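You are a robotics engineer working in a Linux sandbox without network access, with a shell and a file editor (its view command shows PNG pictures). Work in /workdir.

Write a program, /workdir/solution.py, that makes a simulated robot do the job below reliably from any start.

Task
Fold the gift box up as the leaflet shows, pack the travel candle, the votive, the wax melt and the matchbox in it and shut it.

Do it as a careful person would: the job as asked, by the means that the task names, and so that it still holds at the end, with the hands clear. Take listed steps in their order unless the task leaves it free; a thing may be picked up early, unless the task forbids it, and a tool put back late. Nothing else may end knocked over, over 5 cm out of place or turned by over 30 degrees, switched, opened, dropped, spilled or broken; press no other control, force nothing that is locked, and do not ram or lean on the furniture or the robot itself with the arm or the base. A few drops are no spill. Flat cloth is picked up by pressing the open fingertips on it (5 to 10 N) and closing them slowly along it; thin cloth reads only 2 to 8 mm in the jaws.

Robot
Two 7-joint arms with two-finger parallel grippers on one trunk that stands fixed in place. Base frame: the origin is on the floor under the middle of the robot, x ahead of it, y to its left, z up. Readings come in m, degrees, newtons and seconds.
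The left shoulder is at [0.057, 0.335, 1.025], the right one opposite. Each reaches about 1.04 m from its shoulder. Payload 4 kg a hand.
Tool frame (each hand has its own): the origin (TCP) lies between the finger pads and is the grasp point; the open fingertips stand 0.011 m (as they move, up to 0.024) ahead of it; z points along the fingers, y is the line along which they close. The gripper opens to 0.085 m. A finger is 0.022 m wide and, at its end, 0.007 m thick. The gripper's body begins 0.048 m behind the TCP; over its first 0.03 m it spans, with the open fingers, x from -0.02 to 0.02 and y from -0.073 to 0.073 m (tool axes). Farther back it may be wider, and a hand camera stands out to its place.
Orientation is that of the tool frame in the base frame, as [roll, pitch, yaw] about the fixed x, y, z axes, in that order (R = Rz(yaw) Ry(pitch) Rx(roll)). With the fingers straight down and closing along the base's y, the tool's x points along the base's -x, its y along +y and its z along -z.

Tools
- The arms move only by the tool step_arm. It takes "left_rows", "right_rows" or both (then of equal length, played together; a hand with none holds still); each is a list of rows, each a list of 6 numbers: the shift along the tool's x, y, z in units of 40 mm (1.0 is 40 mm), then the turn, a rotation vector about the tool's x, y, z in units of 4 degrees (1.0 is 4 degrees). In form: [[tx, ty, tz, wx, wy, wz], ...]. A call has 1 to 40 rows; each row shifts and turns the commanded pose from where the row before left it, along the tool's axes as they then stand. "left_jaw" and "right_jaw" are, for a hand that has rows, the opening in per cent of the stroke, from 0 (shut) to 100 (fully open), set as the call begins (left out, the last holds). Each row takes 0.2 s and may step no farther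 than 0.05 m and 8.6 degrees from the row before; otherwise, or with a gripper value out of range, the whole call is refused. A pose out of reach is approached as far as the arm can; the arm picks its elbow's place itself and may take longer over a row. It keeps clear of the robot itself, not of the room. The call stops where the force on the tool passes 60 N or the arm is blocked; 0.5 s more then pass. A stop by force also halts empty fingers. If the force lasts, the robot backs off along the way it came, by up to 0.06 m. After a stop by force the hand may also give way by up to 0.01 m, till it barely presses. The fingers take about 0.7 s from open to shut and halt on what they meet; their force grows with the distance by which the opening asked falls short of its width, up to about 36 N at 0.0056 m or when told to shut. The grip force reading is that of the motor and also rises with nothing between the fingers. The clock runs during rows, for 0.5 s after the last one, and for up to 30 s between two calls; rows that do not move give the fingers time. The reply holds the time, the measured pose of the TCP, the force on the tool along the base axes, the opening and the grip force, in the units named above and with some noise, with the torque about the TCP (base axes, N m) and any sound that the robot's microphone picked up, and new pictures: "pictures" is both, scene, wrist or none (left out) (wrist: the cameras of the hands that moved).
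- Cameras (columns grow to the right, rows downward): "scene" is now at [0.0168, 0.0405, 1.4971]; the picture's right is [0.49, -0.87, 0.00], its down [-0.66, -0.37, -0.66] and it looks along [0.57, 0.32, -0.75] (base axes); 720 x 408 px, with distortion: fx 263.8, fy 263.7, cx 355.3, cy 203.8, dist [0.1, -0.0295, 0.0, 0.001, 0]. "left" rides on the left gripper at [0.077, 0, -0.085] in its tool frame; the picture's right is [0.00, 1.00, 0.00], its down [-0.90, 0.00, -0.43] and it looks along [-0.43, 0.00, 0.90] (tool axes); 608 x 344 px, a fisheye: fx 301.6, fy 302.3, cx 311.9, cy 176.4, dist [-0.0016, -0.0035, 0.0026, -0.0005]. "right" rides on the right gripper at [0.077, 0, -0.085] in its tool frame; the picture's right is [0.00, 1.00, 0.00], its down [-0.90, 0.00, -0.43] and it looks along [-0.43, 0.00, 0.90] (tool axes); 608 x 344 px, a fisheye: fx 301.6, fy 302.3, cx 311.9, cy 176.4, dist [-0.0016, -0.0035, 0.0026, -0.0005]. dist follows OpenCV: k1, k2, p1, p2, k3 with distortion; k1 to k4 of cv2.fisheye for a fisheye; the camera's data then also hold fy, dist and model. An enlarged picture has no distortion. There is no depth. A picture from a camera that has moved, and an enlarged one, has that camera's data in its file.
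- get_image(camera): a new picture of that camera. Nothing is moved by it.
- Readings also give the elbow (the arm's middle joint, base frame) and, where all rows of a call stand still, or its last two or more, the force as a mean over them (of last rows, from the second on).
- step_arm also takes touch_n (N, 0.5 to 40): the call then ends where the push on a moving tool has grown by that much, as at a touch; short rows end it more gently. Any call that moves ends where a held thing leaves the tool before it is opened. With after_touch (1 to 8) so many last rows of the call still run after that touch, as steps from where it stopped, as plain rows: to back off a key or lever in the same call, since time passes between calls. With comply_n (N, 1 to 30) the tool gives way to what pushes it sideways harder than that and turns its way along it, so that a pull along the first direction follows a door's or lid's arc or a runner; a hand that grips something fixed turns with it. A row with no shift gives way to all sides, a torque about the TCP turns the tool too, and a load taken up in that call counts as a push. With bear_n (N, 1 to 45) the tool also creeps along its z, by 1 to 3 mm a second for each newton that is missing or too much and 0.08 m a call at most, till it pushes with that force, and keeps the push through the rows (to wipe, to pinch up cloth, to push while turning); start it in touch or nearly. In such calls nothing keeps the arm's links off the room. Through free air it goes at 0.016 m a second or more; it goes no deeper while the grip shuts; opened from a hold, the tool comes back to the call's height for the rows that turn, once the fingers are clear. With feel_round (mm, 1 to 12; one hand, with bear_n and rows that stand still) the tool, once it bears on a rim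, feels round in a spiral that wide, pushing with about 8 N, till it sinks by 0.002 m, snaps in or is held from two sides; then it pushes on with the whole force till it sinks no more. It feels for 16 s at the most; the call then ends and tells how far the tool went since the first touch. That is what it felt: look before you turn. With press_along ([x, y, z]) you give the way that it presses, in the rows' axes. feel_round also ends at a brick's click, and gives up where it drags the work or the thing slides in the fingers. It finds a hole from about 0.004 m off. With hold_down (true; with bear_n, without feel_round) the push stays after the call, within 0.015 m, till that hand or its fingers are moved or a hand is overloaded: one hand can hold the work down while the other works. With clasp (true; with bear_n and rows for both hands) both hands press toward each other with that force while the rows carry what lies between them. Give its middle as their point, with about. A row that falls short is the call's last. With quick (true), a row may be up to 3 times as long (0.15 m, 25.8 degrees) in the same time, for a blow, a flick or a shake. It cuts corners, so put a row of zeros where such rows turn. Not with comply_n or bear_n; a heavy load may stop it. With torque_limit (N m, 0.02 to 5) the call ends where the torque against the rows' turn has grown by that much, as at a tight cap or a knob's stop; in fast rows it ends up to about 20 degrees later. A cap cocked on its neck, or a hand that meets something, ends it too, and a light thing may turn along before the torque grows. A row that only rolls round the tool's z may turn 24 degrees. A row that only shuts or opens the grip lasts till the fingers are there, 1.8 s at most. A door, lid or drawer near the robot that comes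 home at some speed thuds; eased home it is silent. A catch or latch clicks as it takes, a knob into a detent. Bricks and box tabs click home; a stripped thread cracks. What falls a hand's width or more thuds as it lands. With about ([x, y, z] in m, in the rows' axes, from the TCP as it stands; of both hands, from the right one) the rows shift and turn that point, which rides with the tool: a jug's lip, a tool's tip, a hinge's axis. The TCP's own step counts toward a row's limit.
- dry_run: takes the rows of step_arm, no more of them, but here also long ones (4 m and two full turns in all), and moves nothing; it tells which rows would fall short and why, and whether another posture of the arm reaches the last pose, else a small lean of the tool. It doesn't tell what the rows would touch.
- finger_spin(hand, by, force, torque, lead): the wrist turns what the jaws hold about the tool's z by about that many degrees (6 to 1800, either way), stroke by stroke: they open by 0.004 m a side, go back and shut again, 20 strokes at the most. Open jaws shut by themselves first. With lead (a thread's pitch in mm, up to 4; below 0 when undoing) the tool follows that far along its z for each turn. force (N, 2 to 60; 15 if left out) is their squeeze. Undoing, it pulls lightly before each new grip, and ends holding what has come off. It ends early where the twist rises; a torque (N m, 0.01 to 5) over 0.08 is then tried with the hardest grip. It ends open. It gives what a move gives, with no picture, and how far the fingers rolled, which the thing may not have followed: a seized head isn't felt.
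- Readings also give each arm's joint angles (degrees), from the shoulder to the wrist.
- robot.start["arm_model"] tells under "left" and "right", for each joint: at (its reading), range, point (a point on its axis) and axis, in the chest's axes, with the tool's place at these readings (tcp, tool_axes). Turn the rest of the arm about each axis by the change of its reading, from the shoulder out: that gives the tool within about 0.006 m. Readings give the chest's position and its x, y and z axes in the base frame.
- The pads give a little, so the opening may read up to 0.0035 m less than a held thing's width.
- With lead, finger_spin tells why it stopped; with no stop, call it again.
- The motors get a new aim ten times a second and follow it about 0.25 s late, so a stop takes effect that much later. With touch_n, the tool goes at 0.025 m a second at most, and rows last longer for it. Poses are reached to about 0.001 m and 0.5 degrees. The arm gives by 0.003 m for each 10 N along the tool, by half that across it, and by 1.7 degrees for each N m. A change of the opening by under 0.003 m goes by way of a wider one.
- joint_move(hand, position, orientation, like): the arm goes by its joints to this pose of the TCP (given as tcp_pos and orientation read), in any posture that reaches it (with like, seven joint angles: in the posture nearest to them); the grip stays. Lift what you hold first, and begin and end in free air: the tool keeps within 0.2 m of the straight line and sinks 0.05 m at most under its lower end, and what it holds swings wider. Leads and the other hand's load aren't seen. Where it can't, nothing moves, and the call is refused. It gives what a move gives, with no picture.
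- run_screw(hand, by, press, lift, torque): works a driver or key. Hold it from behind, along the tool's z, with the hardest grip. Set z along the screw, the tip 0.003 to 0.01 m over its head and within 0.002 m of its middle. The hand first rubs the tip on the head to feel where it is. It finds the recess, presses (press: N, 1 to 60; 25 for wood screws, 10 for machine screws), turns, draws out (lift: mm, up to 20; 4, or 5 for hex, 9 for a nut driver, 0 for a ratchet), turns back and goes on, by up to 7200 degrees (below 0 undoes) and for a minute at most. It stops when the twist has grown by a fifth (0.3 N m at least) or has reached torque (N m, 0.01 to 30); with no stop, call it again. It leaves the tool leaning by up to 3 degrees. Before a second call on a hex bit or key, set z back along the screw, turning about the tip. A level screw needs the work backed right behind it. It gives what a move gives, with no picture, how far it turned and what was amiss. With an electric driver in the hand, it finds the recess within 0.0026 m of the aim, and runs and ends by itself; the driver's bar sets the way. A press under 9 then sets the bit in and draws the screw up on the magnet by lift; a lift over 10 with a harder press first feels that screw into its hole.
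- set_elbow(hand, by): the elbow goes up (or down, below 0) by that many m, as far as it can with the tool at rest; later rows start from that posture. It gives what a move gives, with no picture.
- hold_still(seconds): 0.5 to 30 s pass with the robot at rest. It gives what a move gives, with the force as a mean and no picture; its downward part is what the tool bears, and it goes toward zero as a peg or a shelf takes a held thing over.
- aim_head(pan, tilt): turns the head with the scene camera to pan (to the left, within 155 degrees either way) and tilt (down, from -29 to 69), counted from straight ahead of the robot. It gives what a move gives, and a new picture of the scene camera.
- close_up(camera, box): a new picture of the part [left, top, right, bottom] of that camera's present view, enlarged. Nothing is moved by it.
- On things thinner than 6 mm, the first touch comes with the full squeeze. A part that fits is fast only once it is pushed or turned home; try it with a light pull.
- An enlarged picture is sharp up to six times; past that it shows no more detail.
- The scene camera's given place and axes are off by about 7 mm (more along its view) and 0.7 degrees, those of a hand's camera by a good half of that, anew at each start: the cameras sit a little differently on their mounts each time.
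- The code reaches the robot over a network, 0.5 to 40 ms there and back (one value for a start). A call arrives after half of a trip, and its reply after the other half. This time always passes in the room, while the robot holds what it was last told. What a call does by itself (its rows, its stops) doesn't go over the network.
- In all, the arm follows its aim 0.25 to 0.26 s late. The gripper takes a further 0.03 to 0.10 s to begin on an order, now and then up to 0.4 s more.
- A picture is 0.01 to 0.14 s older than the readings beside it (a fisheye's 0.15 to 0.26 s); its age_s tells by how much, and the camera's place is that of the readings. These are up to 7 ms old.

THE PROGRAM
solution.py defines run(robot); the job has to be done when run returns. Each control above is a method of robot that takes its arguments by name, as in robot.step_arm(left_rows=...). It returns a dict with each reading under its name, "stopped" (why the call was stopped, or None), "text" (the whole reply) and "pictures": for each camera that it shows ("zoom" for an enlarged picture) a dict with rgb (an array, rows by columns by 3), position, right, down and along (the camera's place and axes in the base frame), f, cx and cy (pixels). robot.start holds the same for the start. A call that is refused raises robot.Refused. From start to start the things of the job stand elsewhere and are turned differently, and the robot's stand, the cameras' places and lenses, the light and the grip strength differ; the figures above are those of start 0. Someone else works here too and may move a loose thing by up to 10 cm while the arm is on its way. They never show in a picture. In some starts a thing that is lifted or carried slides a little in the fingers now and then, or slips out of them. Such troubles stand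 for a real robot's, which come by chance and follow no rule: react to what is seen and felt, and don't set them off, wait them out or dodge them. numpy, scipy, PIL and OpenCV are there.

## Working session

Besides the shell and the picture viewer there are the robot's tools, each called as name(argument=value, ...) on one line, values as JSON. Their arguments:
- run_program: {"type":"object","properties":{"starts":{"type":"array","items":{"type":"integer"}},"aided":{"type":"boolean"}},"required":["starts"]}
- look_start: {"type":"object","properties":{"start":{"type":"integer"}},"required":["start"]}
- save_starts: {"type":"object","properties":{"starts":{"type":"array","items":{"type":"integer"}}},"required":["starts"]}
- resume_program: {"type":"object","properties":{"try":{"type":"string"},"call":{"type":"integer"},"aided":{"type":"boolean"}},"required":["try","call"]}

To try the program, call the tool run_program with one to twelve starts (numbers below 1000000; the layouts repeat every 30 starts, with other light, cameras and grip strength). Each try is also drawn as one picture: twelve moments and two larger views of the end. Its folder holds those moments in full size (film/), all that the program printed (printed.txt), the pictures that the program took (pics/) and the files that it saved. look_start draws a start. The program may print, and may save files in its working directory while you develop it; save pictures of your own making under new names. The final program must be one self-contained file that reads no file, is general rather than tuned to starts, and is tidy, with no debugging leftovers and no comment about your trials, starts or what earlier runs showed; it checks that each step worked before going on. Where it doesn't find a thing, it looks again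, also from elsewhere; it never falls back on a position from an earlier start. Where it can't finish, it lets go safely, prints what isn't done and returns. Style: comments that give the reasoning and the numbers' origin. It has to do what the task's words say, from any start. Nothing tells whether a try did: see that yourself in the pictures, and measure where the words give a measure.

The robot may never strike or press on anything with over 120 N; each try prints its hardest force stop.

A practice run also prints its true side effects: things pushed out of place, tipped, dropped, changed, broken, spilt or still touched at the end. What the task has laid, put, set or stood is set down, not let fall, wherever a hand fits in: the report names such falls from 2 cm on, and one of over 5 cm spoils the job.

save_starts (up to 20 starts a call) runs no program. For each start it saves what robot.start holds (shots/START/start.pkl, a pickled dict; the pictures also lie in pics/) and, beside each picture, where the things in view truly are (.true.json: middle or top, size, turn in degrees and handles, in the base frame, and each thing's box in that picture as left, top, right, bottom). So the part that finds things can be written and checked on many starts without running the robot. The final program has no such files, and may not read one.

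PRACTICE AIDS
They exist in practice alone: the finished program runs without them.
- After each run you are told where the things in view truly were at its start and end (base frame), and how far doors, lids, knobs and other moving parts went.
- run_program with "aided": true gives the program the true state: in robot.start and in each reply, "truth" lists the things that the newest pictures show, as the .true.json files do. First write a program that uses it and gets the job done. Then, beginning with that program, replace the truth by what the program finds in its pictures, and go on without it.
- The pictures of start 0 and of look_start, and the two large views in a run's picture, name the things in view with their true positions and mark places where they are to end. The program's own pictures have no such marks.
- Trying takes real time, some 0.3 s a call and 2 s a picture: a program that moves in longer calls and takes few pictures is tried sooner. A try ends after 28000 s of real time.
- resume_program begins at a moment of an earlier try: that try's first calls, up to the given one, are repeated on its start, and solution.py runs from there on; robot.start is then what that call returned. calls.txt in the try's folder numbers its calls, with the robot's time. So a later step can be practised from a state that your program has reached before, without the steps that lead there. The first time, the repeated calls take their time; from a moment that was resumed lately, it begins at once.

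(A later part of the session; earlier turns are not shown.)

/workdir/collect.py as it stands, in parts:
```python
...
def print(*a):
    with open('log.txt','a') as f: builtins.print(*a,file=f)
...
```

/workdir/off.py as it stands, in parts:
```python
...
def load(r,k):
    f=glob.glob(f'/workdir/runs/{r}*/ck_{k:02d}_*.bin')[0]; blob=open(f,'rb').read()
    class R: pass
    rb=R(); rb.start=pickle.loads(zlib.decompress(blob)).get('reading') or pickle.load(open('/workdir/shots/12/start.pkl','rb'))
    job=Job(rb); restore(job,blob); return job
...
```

```bash
cd /workdir; ./L 66 16 | cut -c1-230; ./L 75 10 | cut -c1-250
```

```text
/workdir/runs/073_start66
[439 754s] STEP 16 pack_next pack the matchbox
[446 766s] pick matchbox right ([815.8, -75.6, 739.6], [-0.8, -0.4], [-13.7, -6.2, 24.4] 35.7
[451 774s] set_down matchbox [695 -10 739.6] high 0.0
[458 782s] pick matchbox right ([696.1, -5.5, 739.6], [0.9, -1.5], [0, 0, 24] 35.8
[462 790s] look2 0.96 at [549 153 197] err [1.1 1] 0.4 front=84/89 top=86/91 inner=92/88 back=44 lid=25 flap=57 LS=91 LW=92 LFE=89 LBE=94 RS=88 RW=92 RFE=89 RBE=89/92
[466 797s] set_down matchbox [509.2 163.4 742.6] high 0.0
[466 797s] STEP 17 fold_next shut the lid
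[476 812s] hold 0.6s worker right cam 180 margin 9 holder [-21.8 -67.9 34.1] [-8.3 26.7 107.2] [-0.4 0.5 16.7]
[490 837s] look3 0.88 at [548 155 197] err [0.9 3.3] -0.1 front=88 top=86/91 inner=92/88 back=49/51 lid=41 flap=57 LS=92/89 LW=93 LFE=89 LBE=94/98 RS=84/89 RW=92 RFE=89 RBE=89/92
[498 845s] hold 0.7s worker right cam 180 margin 8 holder [-25.5 -65.1 34.6] [-8.2 26.7 107.2] [-0.4 0.6 16.7]
[512 871s] look3 0.86 at [548 155 197] err [1.1 3.1] -0.3 front=89 top=86/91 inner=92/88 back=48/52 lid=44/41 flap=56/87 LS=93/89 LW=93 LFE=89 LBE=94/91 RS=85/89 RW=92 RFE=89 RBE=89/92
[520 880s] hold 0.7s worker right cam 180 margin 8 holder [-25 -64 34.9] [-8.5 26.7 107.4] [-0.5 0.9 16.7]
[534 906s] look3 0.88 at [547 154 197] err [0.4 3.3] -0.5 front=88 top=86/91 inner=92/87 back=48 lid=46 flap=57/80 LS=92/89 LW=93 LFE=89 LBE=94 RS=85/89 RW=91 RFE=89 RBE=89
[542 915s] hold 0.8s worker right cam 180 margin 9 holder [-25.8 -64 35.5] [-8.3 26.8 107.6] [-0.7 1.1 16.8]
[556 941s] look3 0.86 at [548 153 197] err [0.6 2.5] -0.4 front=86/89 top=86/92 inner=92/87 back=52 lid=44 flap=62/80 LS=92/89 LW=93 LFE=89 LBE=94 RS=84/89 RW=91 RFE=89 RBE=89/92
[556 941s] FAILED Failed('the card did not stay folded' fold_next:2107 < attempt:2113 < run:2233
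/workdir/runs/073_start75
[335 598s] STEP 10 fold_next fold up the right wing
[344 611s] hold 1.1s worker left cam 0.0 margin 16 holder [-25.2 160 8.6] [15.2 -32.4 -44.7] [0.4 1.1 23.2]
[358 631s] look3 0.93 at [406 -73 195] err [0.4 -1.3] 0.2 front=89 top=87 inner=92 back=11 lid=13 flap=60 LS=90 LFE=89 LBE=91 RS=85/89 RW=88/92 RFE=89 RBE=90
[358 631s] STEP 11 fold_next fold up the left wing
[368 644s] hold 0.7s worker right cam 180.0 margin 16 holder [15.4 145.4 8.6] [-35.9 2.9 -164.8] [1 -0 20]
[382 665s] look3 0.82 at [404 -72 195] err [1.8 0.8] -0.4 front=93/89 top=87 inner=92 back=11 lid=13 flap=61/59 LS=88 LW=48/91 LFE=89 LBE=91 RS=85/89 RW=88/92 RFE=89 RBE=90
[390 672s] hold 0.7s worker right cam 180.0 margin 16 holder [14.6 174.4 8.5] [-36 3.2 -165.2] [-0.3 1.9 20.2]
[399 685s] look3 0.82 at [403 -74 196] err [-0 0.5] -0.7 front=95/89 top=87 inner=92 back=13 lid=11 flap=63/59 LS=86/89 LW=55/97 LFE=89 LBE=91 RS=86/89 RW=88/92 RFE=89 RBE=90
[407 693s] hold 0.6s worker right cam 180.0 margin 16 holder [14.9 174.8 8.6] [-36 2.8 -164.7] [1.2 -0.2 19.2]
[416 705s] look3 0.89 at [402 -76 197] err [-0.8 -1.3] -2.1 front=95/89 top=87 inner=92 back=11 lid=12 flap=66/59 LS=88 LW=46/100 LFE=89 LBE=91 RS=86/88 RW=88/92 RFE=89 RBE=90
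[424 713s] hold 0.7s worker right cam 180.0 margin 16 holder [17.6 174.3 8.6] [-35.8 2.1 -163] [0.5 0.7 19.8]
[433 724s] look3 0.88 at [402 -76 197] err [-0.7 -1.9] -1.8 front=94/89 top=87 inner=92 back=11 lid=12 flap=68/59 LS=89 LW=45/101 LFE=89 LBE=91 RS=86/88 RW=89/92 RFE=89 RBE=90
[433 724s] FAILED Failed('the card did not stay folded' fold_next:2107 < attempt:2113 < run:2233
```

```bash
cd /workdir && ./L 79 15 v | cut -c1-250; ./L 82 12 v | cut -c1-250; ./L 84 10 | sed '/STEP 12/,$d' | cut -c1-200
```

```text
/workdir/runs/073_start79
[433 733s] STEP 15 pack_next pack the wax melt
[440 746s] pick wax melt left ([593.5, 396.8, 739.5], [-2.5, -1.8], [0, 0, -120] 43.0
[442 755s] set_elbow left
[445 756s] look2 0.93 at [525 174 194] err [2.5 -3.1] -0.1 front=84/89 top=86 inner=92 back=42 lid=25 flap=61 LS=89 LW=91 LFE=89 LBE=91 RS=89 RW=94/91 RFE=89 RBE=89
[449 763s] set_down wax melt [544.6 203.2 742.5] high 0.0
[449 763s] STEP 16 pack_next pack the matchbox
[449 763s] pick matchbox left None 49.2
[449 763s] pick matchbox left None 49.2
[449 763s] pick matchbox left None 49.2
[449 763s] pick matchbox left None 49.2
[449 763s] FAILED Failed('could not move the matchbox aside' set_aside:1763 < pack:1813 < pack_next:2056 < attempt:2113 < run:2233
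/workdir/runs/073_start82
[376 650s] STEP 12 fold_next stand the lid up again
[379 662s] set_elbow left
[381 668s] set_elbow left
[382 669s] set_elbow right
[385 669s] look3 preview 0.96 at [527 48 195] err [1.8 -1.9] 0.6 front=88 top=86/89 inner=92 back=13 lid=11 flap=63/58 LS=89 LW=97/92 LFE=89 LBE=88 RS=89 RW=92 RFE=89 RBE=87/91
[389 674s] look1 1.00 at [527 49 195] err [1.9 -0.5] 1.0 front=88 top=86/89 inner=92 back=13 lid=10 flap=61/58 LS=89 LW=94 LFE=89 LBE=88 RS=89 RW=92 RFE=89 RBE=87/91
[389 674s] hold 0.7s worker right cam (-90, -180 margin 16 holder [26 -9.9 5.5] [7.1 27.3 135.4] [0.1 -0.2 22.2]
[401 702s] look3 0.89 at [526 49 196] err [1.9 -2.9] 0.4 front=86/89 top=86/89 inner=92 back=45/42 lid=21/24 flap=65/58 LS=91 LW=95/92 LFE=89 LBE=89/92 RS=89 RW=92 RFE=89 RBE=87/91
[401 702s] STEP 13 pack_next pack the travel candle
[404 716s] set_elbow left
[410 723s] pick travel candle left ([306.9, 34.8, 739.9], [-2.9, 0.2], [0, 0, -195] 47.5
[413 734s] set_elbow left
[416 735s] look2 0.92 at [657 77 185] err [2.2 -3.7] 0.4 front=86/89 top=86/89 inner=92 back=42/39 lid=20 flap=65/58 LS=91/89 LW=95/92 LFE=89 LBE=89 RS=89 RW=92 RFE=89 RBE=87/91
[420 739s] look2 0.87 at [786 15 181] err [1 -4.1] -0.8 front=86/89 top=86/89 inner=92 back=41 lid=22 flap=65/58 LS=90 LW=95/92 LFE=89 LBE=89 RS=89 RW=92 RFE=89 RBE=87/91
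[420 739s] FAILED Failed('found no free way for the arms' travel:949 < carry:1725 < put_in:1789 < pack:1818 < pack_next:2056 < attempt:2113 < run:2233
/workdir/runs/073_start84
[286 527s] STEP 10 fold_next fold up the right wing
[293 537s] pick travel candle right ([558.7, -114.3, 739.6], [-0.7, -3.7], [0, 0, -30] 47.7
[298 545s] set_down travel candle [575 -130 739.6] high 0.0
[310 568s] hold 1.9s worker left cam 0.0 margin 16 holder [-16.5 134.8 7.9] [-34.2 11.5 301.1] [1 0.5 22.8]
[324 588s] look3 0.98 at [402 -227 2] err [-0.7 1.1] 0.2 front=90 top=87/92 inner=92/87 back=8/11 lid=15/12 flap=60 LS=89 LFE=89 LBE=87/91 RS=91 RW=90 RFE=89 RBE=90
[324 588s] STEP 11 fold_next fold up the left wing
[324 588s] stageplan 2.0s goal [400 -50 739.6 195] [16, 16, 16]
[331 610s] find_again travel candle matchbox[0.3 0.4] votive[-0.7 -0.2] WM[0.9 2.5] TC[3 1.7]
[338 622s] pick travel candle right ([604.4, -37.4, 739.6], [-1.4, -0.6], [0, 0, 0] 48.3
[343 630s] set_down travel candle [650 -25 739.6] high 0.0
[346 637s] look2 0.99 at [401 -227 2] err [-0.3 1.4] 0.2 front=91 top=87/92 inner=92/87 back=8/11 lid=15/12 flap=61 LS=90 LFE=89 LBE=87/91 RS=90 RW=91 RFE=89 RBE=90
[355 653s] look2 0.92 at [399 -56 195] err [1 -1.4] 0.1 front=87 top=87/92 inner=92/87 back=8/11 lid=16/12 flap=62/60 LS=91 LFE=89 LBE=87/91 RS=91 RW=91 RFE=89 RBE=90
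[364 664s] hold 5.3s worker left cam 180.0 margin 16 holder [23.9 160.8 8.7] [3.4 -35.6 -105] [3 1.5 22.6]
[378 685s] look3 0.96 at [389 -58 197] err [0.8 -1.3] -0.2 front=89 top=86/92 inner=92/87 back=9 lid=15/12 flap=61 LS=92 LW=93 LFE=89 LBE=87/91 RS=94/89 RW=91 RFE=89 RBE=90
```

```bash
cd /workdir && cat src/40_vision.py; cat off.py; ls runs/073_start82/pics | tail -12; sed -n '408,421p' runs/073_start82/calls.txt | cut -c1-200
```

```text
# ---------------------------------------------------------------------------------------------
# Seeing
# ---------------------------------------------------------------------------------------------

# Colours as (log red/green, log blue/green), less those of the picture's greys. Taken that way
# they vary by about 0.03 between cameras and lights. The candle's is its label's, the matchbox's its top's.
COLOURS = {"grey": (0, 0), "card": (0.30, 0.06), "travel candle": (0.14, -0.26), "votive": (0.23, -0.70),
           "wax melt": (0.19, 0.32), "matchbox": (-0.28, 0.30)}
LABEL = {name: number for number, name in enumerate([*COLOURS, "dark"])}

# The task gives a good half of 7 mm and 0.7 degrees as a hand camera's error, and all of it for the
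# scene camera.
ERROR_SPREAD = np.repeat([[5, 0.4], [8, 0.7]], 3, axis=1)

RIM = [along_outline(panel[3], 6) for panel in PANELS.values()]
RIM_PANEL = np.repeat(np.arange(len(RIM)), [len(rim) for rim in RIM])
RIM_ENDS = np.cumsum([len(rim) for rim in RIM])[:-1]
RIM = np.vstack(RIM)


def card_rim(maps, eye):
    """The rim of each panel's face toward the eye. The cut edges are brown and don't count."""
    axes, shifts = (np.array(part) for part in zip(*maps.values()))
    from_above = ((eye - shifts) * axes[:, :, 2]).sum(1) > THICK / 2
    shifts = shifts + axes[:, :, 2] * THICK * from_above[:, None]
    return (axes[RIM_PANEL] @ RIM[:, :, None])[:, :, 0] + shifts[RIM_PANEL]


def closed(mask, size=5):
    return cv2.morphologyEx(mask.astype(np.uint8), cv2.MORPH_CLOSE, np.ones((size, size), np.uint8)) > 0


def depth_in(mask):
    return cv2.distanceTransform(mask.astype(np.uint8), cv2.DIST_L2, 5)


class View:
    """A picture with its pixels sorted by colour.

    error holds the camera's shift and turn on its mount, in the mount's axes. blockers are spheres
    round what may hide the card.
    """

    def __init__(self, picture, camera, mount, error, blockers):
        self.picture, self.camera, self.mount, self.error = picture, camera, mount, error
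        self.smooth = cv2.GaussianBlur(np.asarray(picture["rgb"], np.float32), (0, 0), 0.7) + 4
        light = self.smooth.mean(2)
        colour = np.log(self.smooth[..., [0, 2]] / self.smooth[..., 1:2])
        greys = (light > 80) & (np.abs(colour[..., 0]) < 0.2) & (np.abs(colour[..., 1] + 0.1) < 0.3)
        if not greys.any():
            raise Failed("a picture shows nothing to judge its colours by")
        colour -= np.median(colour[greys], axis=0)
        self.light = light / np.median(light[greys])
        self.labels = np.argmin([((colour - known) ** 2).sum(2) for known in COLOURS.values()], 0).astype(np.uint8)
        self.labels[self.light < 0.33] = LABEL["dark"]
        self.pink = closed(self.labels == LABEL["card"])  # closed over the creases and the slits
        self.blocked = self.discs(blockers + [0, 0, 0, 3])
        self.hidden = (self.blocked | ~closed(self.labels != LABEL["dark"], 9)) & ~self.pink
        self.usable = depth_in(np.pad(~self.hidden, 1))[1:-1, 1:-1] > 3
        # The distance to the pink's outline, with hidden pixels taken to be like their nearest neighbours.
        nearest = ndimage.distance_transform_edt(self.hidden, return_distances=False, return_indices=True)
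        filled = self.pink[tuple(nearest)]
        signed = np.where(filled, 0.5 - depth_in(filled), depth_in(~filled) - 0.5)
        self.outline_distance = cv2.GaussianBlur(signed.clip(-200, 200), (0, 0), 0.8)

    def eye(self):
        return vec(*self.picture["position"]) * 1000 + self.mount @ self.error[:3]

    def project(self, points):
        """The columns and rows of points, by OpenCV's lens models; far off the picture if behind it."""
        p = self.picture
        axes = turn(self.mount @ self.error[3:]) @ np.column_stack([p["right"], p["down"], p["along"]])
        x, y, z = np.moveaxis((points - self.eye()) @ axes, -1, 0)
        k = p.get("dist")
        if p.get("model") == "fisheye":
            off = np.hypot(x, y) + 1e-9
            angle = np.arctan2(off, z)
            scale = angle * np.polyval([*k[::-1], 1], np.minimum(angle, 1.3) ** 2) / off
            x, y = x * scale, y * scale
        else:
            x, y = x / np.maximum(z, 1), y / np.maximum(z, 1)
            if k is not None:
                r2 = np.minimum(x * x + y * y, 3)
                scale = np.polyval([k[4], k[1], k[0], 1], r2) + 2 * np.clip(k[2] * y + k[3] * x, -0.1, 0.1)
                x, y = x * scale + k[3] * r2, y * scale + k[2] * r2
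        return np.stack([p["cx"] + p["f"] * x, p["cy"] + p.get("fy", p["f"]) * y], -1).clip(-5000, 5000)

    def discs(self, spheres):
        mask = np.zeros(self.labels.shape, np.uint8)
        rays = spheres[:, :3] - self.eye()
        distance = np.linalg.norm(rays, axis=1)
        ahead = (rays @ self.picture["along"] > 0.3 * distance) & (distance > spheres[:, 3] * 1.05)
        across = np.cross(rays, self.picture["down"] + 0.01 * np.asarray(self.picture["right"]))
        across /= np.linalg.norm(across, axis=1, keepdims=True)
        upward = np.cross(rays, across) / distance[:, None]
        ring = toward(np.arange(0, 360, 30))
        for centre, radius, a, b, far in zip(*(part[ahead] for part in (spheres[:, :3], spheres[:, 3], across, upward, distance))):
            rim = centre + radius / np.sqrt(1 - (radius / far) ** 2) * (ring[:, :1] * a + ring[:, 1:2] * b)
            cv2.fillPoly(mask, [self.project(rim).round().astype(np.int32)], 1)
        return mask > 0

    def sample(self, image, points, outside=0):
        """An image's values where points are seen."""
        at = np.atleast_3d(self.project(points).reshape(-1, points.shape[-2], 2)).astype(np.float32)
        values = cv2.remap(image, at, None, cv2.INTER_NEAREST, borderValue=outside)
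        return values.reshape(points.shape[:-1] + image.shape[2:])

    def drawn(self, card):
        """The card's silhouette, and the pixels of its rim points."""
        pixels = self.project(card_rim(card.maps(), self.eye()))
        mask = np.zeros(self.labels.shape, np.uint8)
        for face in np.split((pixels * 8).round().astype(np.int32), RIM_ENDS):
            cv2.fillPoly(mask, [face], 1, shift=3)
        return mask > 0, pixels

    def area_per_pixel(self, card):
        return (np.linalg.norm(card.frame()[:3] - self.eye()) / self.picture["f"]) ** 2

    def outline_points(self, card):
        """Which rim points lie on the silhouette's outline, where nothing hides it."""
        mask, pixels = self.drawn(card)
        pixels = pixels[None].astype(np.float32)
        depth = cv2.remap(depth_in(closed(mask)), pixels, None, cv2.INTER_LINEAR, borderValue=9)[0]
        usable = cv2.remap(self.usable.astype(np.uint8), pixels, None, cv2.INTER_NEAREST)[0]
        return (depth < 1.8) & (usable > 0)

    def offsets(self, maps, chosen):
        """How many pixels those rim points lie outside the pink."""
        pixels = self.project(card_rim(maps, self.eye())[chosen])
        return ndimage.map_coordinates(self.outline_distance, pixels.T[::-1], order=1, mode="nearest")


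def agreement(card, views):
    """The area in square mm where the model covers pink, less that where it covers something else."""
    total = 0.0
    for view in views:
        mask = view.drawn(card)[0]
        total += (2 * np.count_nonzero(mask & view.pink) - np.count_nonzero(mask & ~view.hidden)) * view.area_per_pixel(card)
    return total


def scanned(card, views, name, values, reluctance=0.5):
    """The card with that one value tried in turn; the present one is kept unless another is clearly better."""
    trials = [card] + [card.changed({name: value}) for value in values]
    return max(trials, key=lambda trial: agreement(trial, views) - reluctance * abs(trial[name] - card[name]))


def fitted(card, views, spread, errors=None, prior=None):
    """Fit the card's outline to the pink one by robust Gauss-Newton steps.

    spread names the values to fit, with how far each may be from the prior's. errors, if given, are
    the cameras' mounting errors and are fitted too, in place. Returns the card, the share of its
    visible outline that lies within 2 pixels or 2.5 mm of the pink's, and how uncertain each value remains.
    """
    names, cameras = list(spread), sorted({view.camera for view in views}) if errors else []
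    x = np.concatenate([[card[name] for name in names]] + [errors[camera] for camera in cameras])
    expected = np.r_[[(prior or card)[name] for name in names], np.zeros(6 * len(cameras))]
    sigma = np.concatenate([list(spread.values())] + [ERROR_SPREAD[int(camera == "scene")] for camera in cameras])

    def unpack(x):
        for i, camera in enumerate(cameras):
            errors[camera][:] = x[len(names) + 6 * i:][:6]
        return card.changed(dict(zip(names, x)))

    def offsets(x):
        maps = unpack(x).maps()
        return np.concatenate([view.offsets(maps, part) for view, part in zip(views, chosen)])

    for pixels in (12, 6, 3, 2, 1.5) if not errors else (20, 12, 6, 3, 2, 1.5, 1.5):
        chosen = [view.outline_points(unpack(x)) for view in views]
        for _ in range(2):
            now = offsets(x)
            slopes = np.stack([(offsets(x + 0.1 * unit) - now) / 0.1 for unit in np.eye(len(x))], 1)
            # Neighbouring points share their errors, so ten of them count as one.
            weights = 0.1 / (1 + (now / pixels) ** 2) ** 2
            stiffness = slopes.T @ (slopes * weights[:, None]) + np.diag(sigma ** -2.0)
            x = x - np.linalg.solve(stiffness, slopes.T @ (weights * now) + (x - expected) / sigma ** 2)
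    sizes = np.concatenate([np.linalg.norm(card_rim(unpack(x).maps(), view.eye())[part] - view.eye(), axis=1) / view.picture["f"]
                            for view, part in zip(views, chosen)])
    close = np.abs(offsets(x)) < np.maximum(2, 2.5 / sizes)
    doubt = dict(zip(names, np.sqrt(np.diag(np.linalg.inv(stiffness)))))
    return unpack(x), close.sum() / max(len(close), 40), doubt


def plane_grid(centre, half, spacing):
    """Points on the level plane through centre; the first index runs along x, the second along y."""
    steps = np.arange(-half, half + spacing / 2, spacing)
    return centre + np.stack([*np.meshgrid(steps, steps, indexing="ij"), np.zeros((len(steps),) * 2)], -1)


def find_blank(view, table, doubt):
    """The flat blank as the pink patch of about its area, 690 square cm; None if there is none."""
    grid = plane_grid(vec(500, 0, table + THICK), 1000, 4)
    patches, count = ndimage.label(ndimage.binary_opening(view.sample(view.pink.astype(np.uint8), grid), iterations=2))
    areas = np.bincount(patches.ravel())[1:] * 16
    if not count or areas.max() < 40000:
        return None
    middle = grid[patches == np.argmax(areas) + 1].mean(0)
    offset = Card(dict(x=0, y=0, z=0, yaw=0)).points().mean(0)[1]
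    fits = []
    for half in (0, 180):  # the outline is nearly the same end for end, so both ways are fitted
        trials = [Card(dict(zip("xyz", middle - toward(yaw + 90) * offset), z=table, yaw=yaw))
                  for yaw in range(half, half + 180, 6)]
        rough = max(trials, key=lambda card: agreement(card, [view]))
        fits.append(fitted(rough, [view], dict(x=30, y=30, yaw=15, z=doubt)))
    card, share, _ = max(fits, key=lambda fit: fit[1])
    return card if share > 0.7 else None


class TableMap:
    """Where the table is bare, and a cloud of points over whatever else stands on it."""

    SPACING = 5.0

    def __init__(self, view, blank):
        self.view, self.level = view, blank["z"]
        self.grid = plane_grid(vec(500, -100, self.level), 900, self.SPACING)
        # The table is the smooth grey round the blank. Even against the grey wall its edge is a step
        # of over 2 per cent a pixel. Its holes are the blank and the loose things.
        steps = np.hypot(*(cv2.Sobel(np.log(view.smooth), -1, dx, 1 - dx) for dx in (0, 1))).max(2) / 8
        plain = (steps < 0.014) & (view.labels == LABEL["grey"]) & (view.light > 0.55) & ~view.blocked
        patches = view.sample(ndimage.label(ndimage.binary_opening(plain, iterations=2))[0].astype(np.float32), self.grid).astype(int)
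        self.card = self.flat(view.drawn(blank)[0])
        beside = np.bincount(patches[self.grown(self.card, 40)], minlength=2)[1:]
        bare = self.grown(np.isin(patches, 1 + np.flatnonzero(beside > 0.1 * beside.max())), 7)
        hull = np.zeros(bare.shape, np.uint8)
        self.top = cv2.fillConvexPoly(hull, cv2.convexHull(np.argwhere(bare)[:, ::-1].astype(np.int32)), 1) > 0
        self.open_ground = bare | (self.grown(self.card, 20) & self.top)
        self.room, self.points = None, None

    def flat(self, mask):
        return self.view.sample(mask.astype(np.uint8), self.grid) > 0

    def grown(self, mask, radius):
        return depth_in(~mask) * self.SPACING <= radius

    def opened(self, mask, radius):
        return self.grown(depth_in(mask) * self.SPACING > radius, radius)

    def at(self, image, points):
        cells = np.round((points[..., :2] - self.grid[0, 0, :2]) / self.SPACING).astype(int)
        return image[tuple(np.moveaxis(cells.clip(0, len(image) - 1), -1, 0))]

    def complete(self, things):
        """Count the places of the loose things as bare, and raise obstacles over the rest."""
        view = self.view
        loose = self.flat(view.discs(np.array([(*thing.middle(), 48) for thing in things])))
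        free = ~self.opened(~(self.open_ground | (loose & self.top)), 9)
        self.room = depth_in(free) * self.SPACING
        floor = self.flat((view.light < 0.65) & np.isin(view.labels, (LABEL["grey"], LABEL["dark"]))) & ~self.top
        clear = free | floor | loose | self.grown(self.card, 10)
        # What is narrower than 30 mm is the table's own edge or a leg; what is nearer than 230 mm, the robot.
        taken = self.opened(self.flat(~view.blocked) & ~clear, 15) & (self.grid[..., 0] > 230)
        # One picture has no depth, so each thing is taken to be as tall as its outline allows, up to the leaflet's 270 mm.
        columns = self.grid[::3, ::3][taken[::3, ::3]][:, None] + np.arange(0, 280, 18.0)[:, None] * UP
        eye = view.eye()
        behind = eye + (columns - eye) * ((eye[2] - self.level) / (eye[2] - columns[..., 2:]))
        self.points = columns[np.cumsum(self.at(clear, behind), axis=1) == 0]


# Each thing's height, the width at which it is gripped, its length across that, and the area
# and height of the patch of its colour. The votive and the melt show their sides too.
THINGS = {"travel candle": (26, 48, 48, 1130, 26), "matchbox": (17, 36, 53, 1850, 17),
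          "votive": (28, 41, 41, 1320, 14), "wax melt": (18, 44, 46, 1400, 9)}


class Thing:
    """A thing to pack: the middle of its foot, and the azimuth of its length."""

    def __init__(self, name, foot, heading=0.0):
        self.name, self.foot, self.heading = name, foot, heading
        self.height, self.width, self.length = THINGS[name][:3]
        self.round = name != "matchbox"
        self.radius = (self.length if self.round else np.hypot(self.width, self.length)) / 2

    def middle(self):
        return self.foot + UP * self.height / 2

    def points(self, heights=(0.4, 1)):
        corners = vec((1, 1, 0), (1, -1, 0), (-1, -1, 0), (-1, 1, 0)) * (self.length, self.width, 0) / 2
        rim = toward(np.arange(0, 360, 22.5)) * self.radius if self.round else np.vstack([corners, along_outline(corners, 9)])
        rim = np.vstack([rim, rim * 0.5])
        return np.vstack([placed((*self.foot, self.heading), rim + UP * self.height * h) for h in heights])


def find_thing(view, name, ground, near, within, spacing=1.5):
    """The thing whose foot is about as high as near and within that far of it; None if it isn't seen."""
    height, width, _, area, level = THINGS[name]
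    grid = plane_grid(near + UP * level, within + 45, spacing)
    labels, size = view.sample(view.labels, grid), round(8 / spacing) | 1
    # Where the votive's yellow blurs into the grey table, it has the candle's colour.
    near_votive = depth_in(closed(labels != LABEL["votive"], size)) < 4 / spacing
    labels[near_votive & (labels == LABEL["travel candle"])] = LABEL["votive"]
    own = ndimage.binary_fill_holes(closed(labels == LABEL[name], size))  # over the lettering
    patches, count = ndimage.label(~closed(~own, size))
    found = []
    for number, box in enumerate(ndimage.find_objects(patches), 1):
        cells = grid[box][patches[box] == number]
        middle = cells.mean(0)
        ray = view.eye() - middle
        sides = width * 2 * (height - level) * np.hypot(*ray[:2]) / ray[2]
        misfit = abs(np.log(len(cells) * spacing ** 2 / (area + sides)))
        if misfit > 0.4 or np.linalg.norm(middle[:2] - near[:2]) > within:
            continue
        spreads, directions = np.linalg.eigh(np.cov(cells[:, :2].T))
        ring = middle + toward(np.arange(0, 360, 15)) * 55
        # Bare table round it tells it from the pieces of the other kit, some of which have its colour.
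        if spreads[1] > 5 * spreads[0] or ground.at(ground.open_ground, ring).mean() < 0.35:
            continue
        (x, y), (a, b), angle = cv2.minAreaRect(cells[:, :2].astype(np.float32))
        heading = angle + 90 * (b > a)
        if name == "matchbox":
            middle = vec(x, y, middle[2])
        found.append((misfit + np.linalg.norm(middle - near) / 1500, Thing(name, middle - UP * level, heading)))
    return min(found, key=lambda pair: pair[0])[1] if found else None


import sys,glob,pickle,zlib,time,os
os.chdir('/tmp')
exec(''.join(open(f).read()+'\n' for f in sorted(glob.glob('/workdir/src/*.py')))+open('/workdir/dev.py').read())
log=print
def load(r,k):
    f=glob.glob(f'/workdir/runs/{r}*/ck_{k:02d}_*.bin')[0]; blob=open(f,'rb').read()
    class R: pass
    rb=R(); rb.start=pickle.loads(zlib.decompress(blob)).get('reading') or pickle.load(open('/workdir/shots/12/start.pkl','rb'))
    job=Job(rb); restore(job,blob); return job
def topmap(job,frames=(),extra=None):
    sc=job.scene; g=sc.ground; im=np.zeros(g.room.shape+(3,),'uint8'); im[g.room>0]=90; im[g.room>22]=130
    k=3; im=cv2.resize(im,None,fx=k,fy=k,interpolation=cv2.INTER_NEAREST)
    def dots(p,c):
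        for q in ((p[:,:2]-g.grid[0,0,:2])/5*k).astype(int): cv2.circle(im,(int(q[1]),int(q[0])),1,c,-1)
    dots(g.points,(200,0,0)); dots(sc.card.points(),(255,150,150))
    for t in sc.things.values(): dots(t.points(),(255,255,0))
    for f in frames: dots(placed(f,FLAT_OUTLINE),(0,255,0))
    if extra is not None: dots(extra,(0,200,255))
    return im[::-1,::-1][100:900]
def loadviews(r):
    V=pickle.load(open(glob.glob(f'/workdir/runs/{r}*/views.pkl')[0],'rb'))
    return V
def mk(d): return View({**d['pic'],'rgb':cv2.imdecode(d['pic']['rgb'],1)},d['cam'],d['mount'],d['error'].copy(),d['bulk'])
def overlay(v,card):
    im=np.array(v.picture['rgb']).copy(); im[v.hidden]=im[v.hidden]//2+np.array([0,0,80],'uint8')
    e=v.pink^ndimage.binary_erosion(v.pink); im[e]=(0,255,0)
    m,px=v.drawn(card); ch=v.outline_points(card)
    for p,c in zip(px,ch): cv2.circle(im,(int(round(p[0])),int(round(p[1]))),1 if c else 0,(255,255,0) if c else (0,0,255),-1)
    return im
def sheet(ims,cols,w=600):
    ims=[cv2.resize(i,(w,int(w*.567)),interpolation=cv2.INTER_AREA) for i in ims]
    while len(ims)%cols: ims.append(ims[0]*0)
    cv2.imwrite('/workdir/pics/m.png',np.vstack([np.hstack(ims[i:i+cols]) for i in range(0,len(ims),cols)])[...,::-1])
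448_zoom.json
448_zoom.png
453_left.json
453_left.png
463_left.json
463_left.png
464_zoom.json
464_zoom.png
467_left.json
467_left.png
468_zoom.json
468_zoom.png
408 719.5 s step_arm
409 721.3 s step_arm
410 722.6 s step_arm
411 731.2 s step_arm
412 732.3 s step_arm
413 734.3 s set_elbow
414 735.2 s step_arm
415 735.2 s get_image
416 735.3 s close_up
417 737.7 s step_arm
418 738.7 s step_arm
419 738.7 s get_image
420 738.8 s close_up
421 748.4 s step_arm
```

```bash
cd /workdir && python3 - <<'E'
import pickle,cv2,numpy as np
V=pickle.load(open('runs/073_start82/views.pkl','rb'))
ims=[cv2.resize(cv2.imdecode(v['pic']['rgb'],1)[:,:,::-1],(520,294)) for v in V[-6:]]
print([(v['n'],v['cam']) for v in V[-6:]])
cv2.imwrite('pics/m.png',np.vstack([np.hstack(ims[:3]),np.hstack(ims[3:])]))
E
```

```text
[(401, 'scene'), (406, 'left'), (415, 'left'), (416, 'scene'), (419, 'left'), (420, 'scene')]
```

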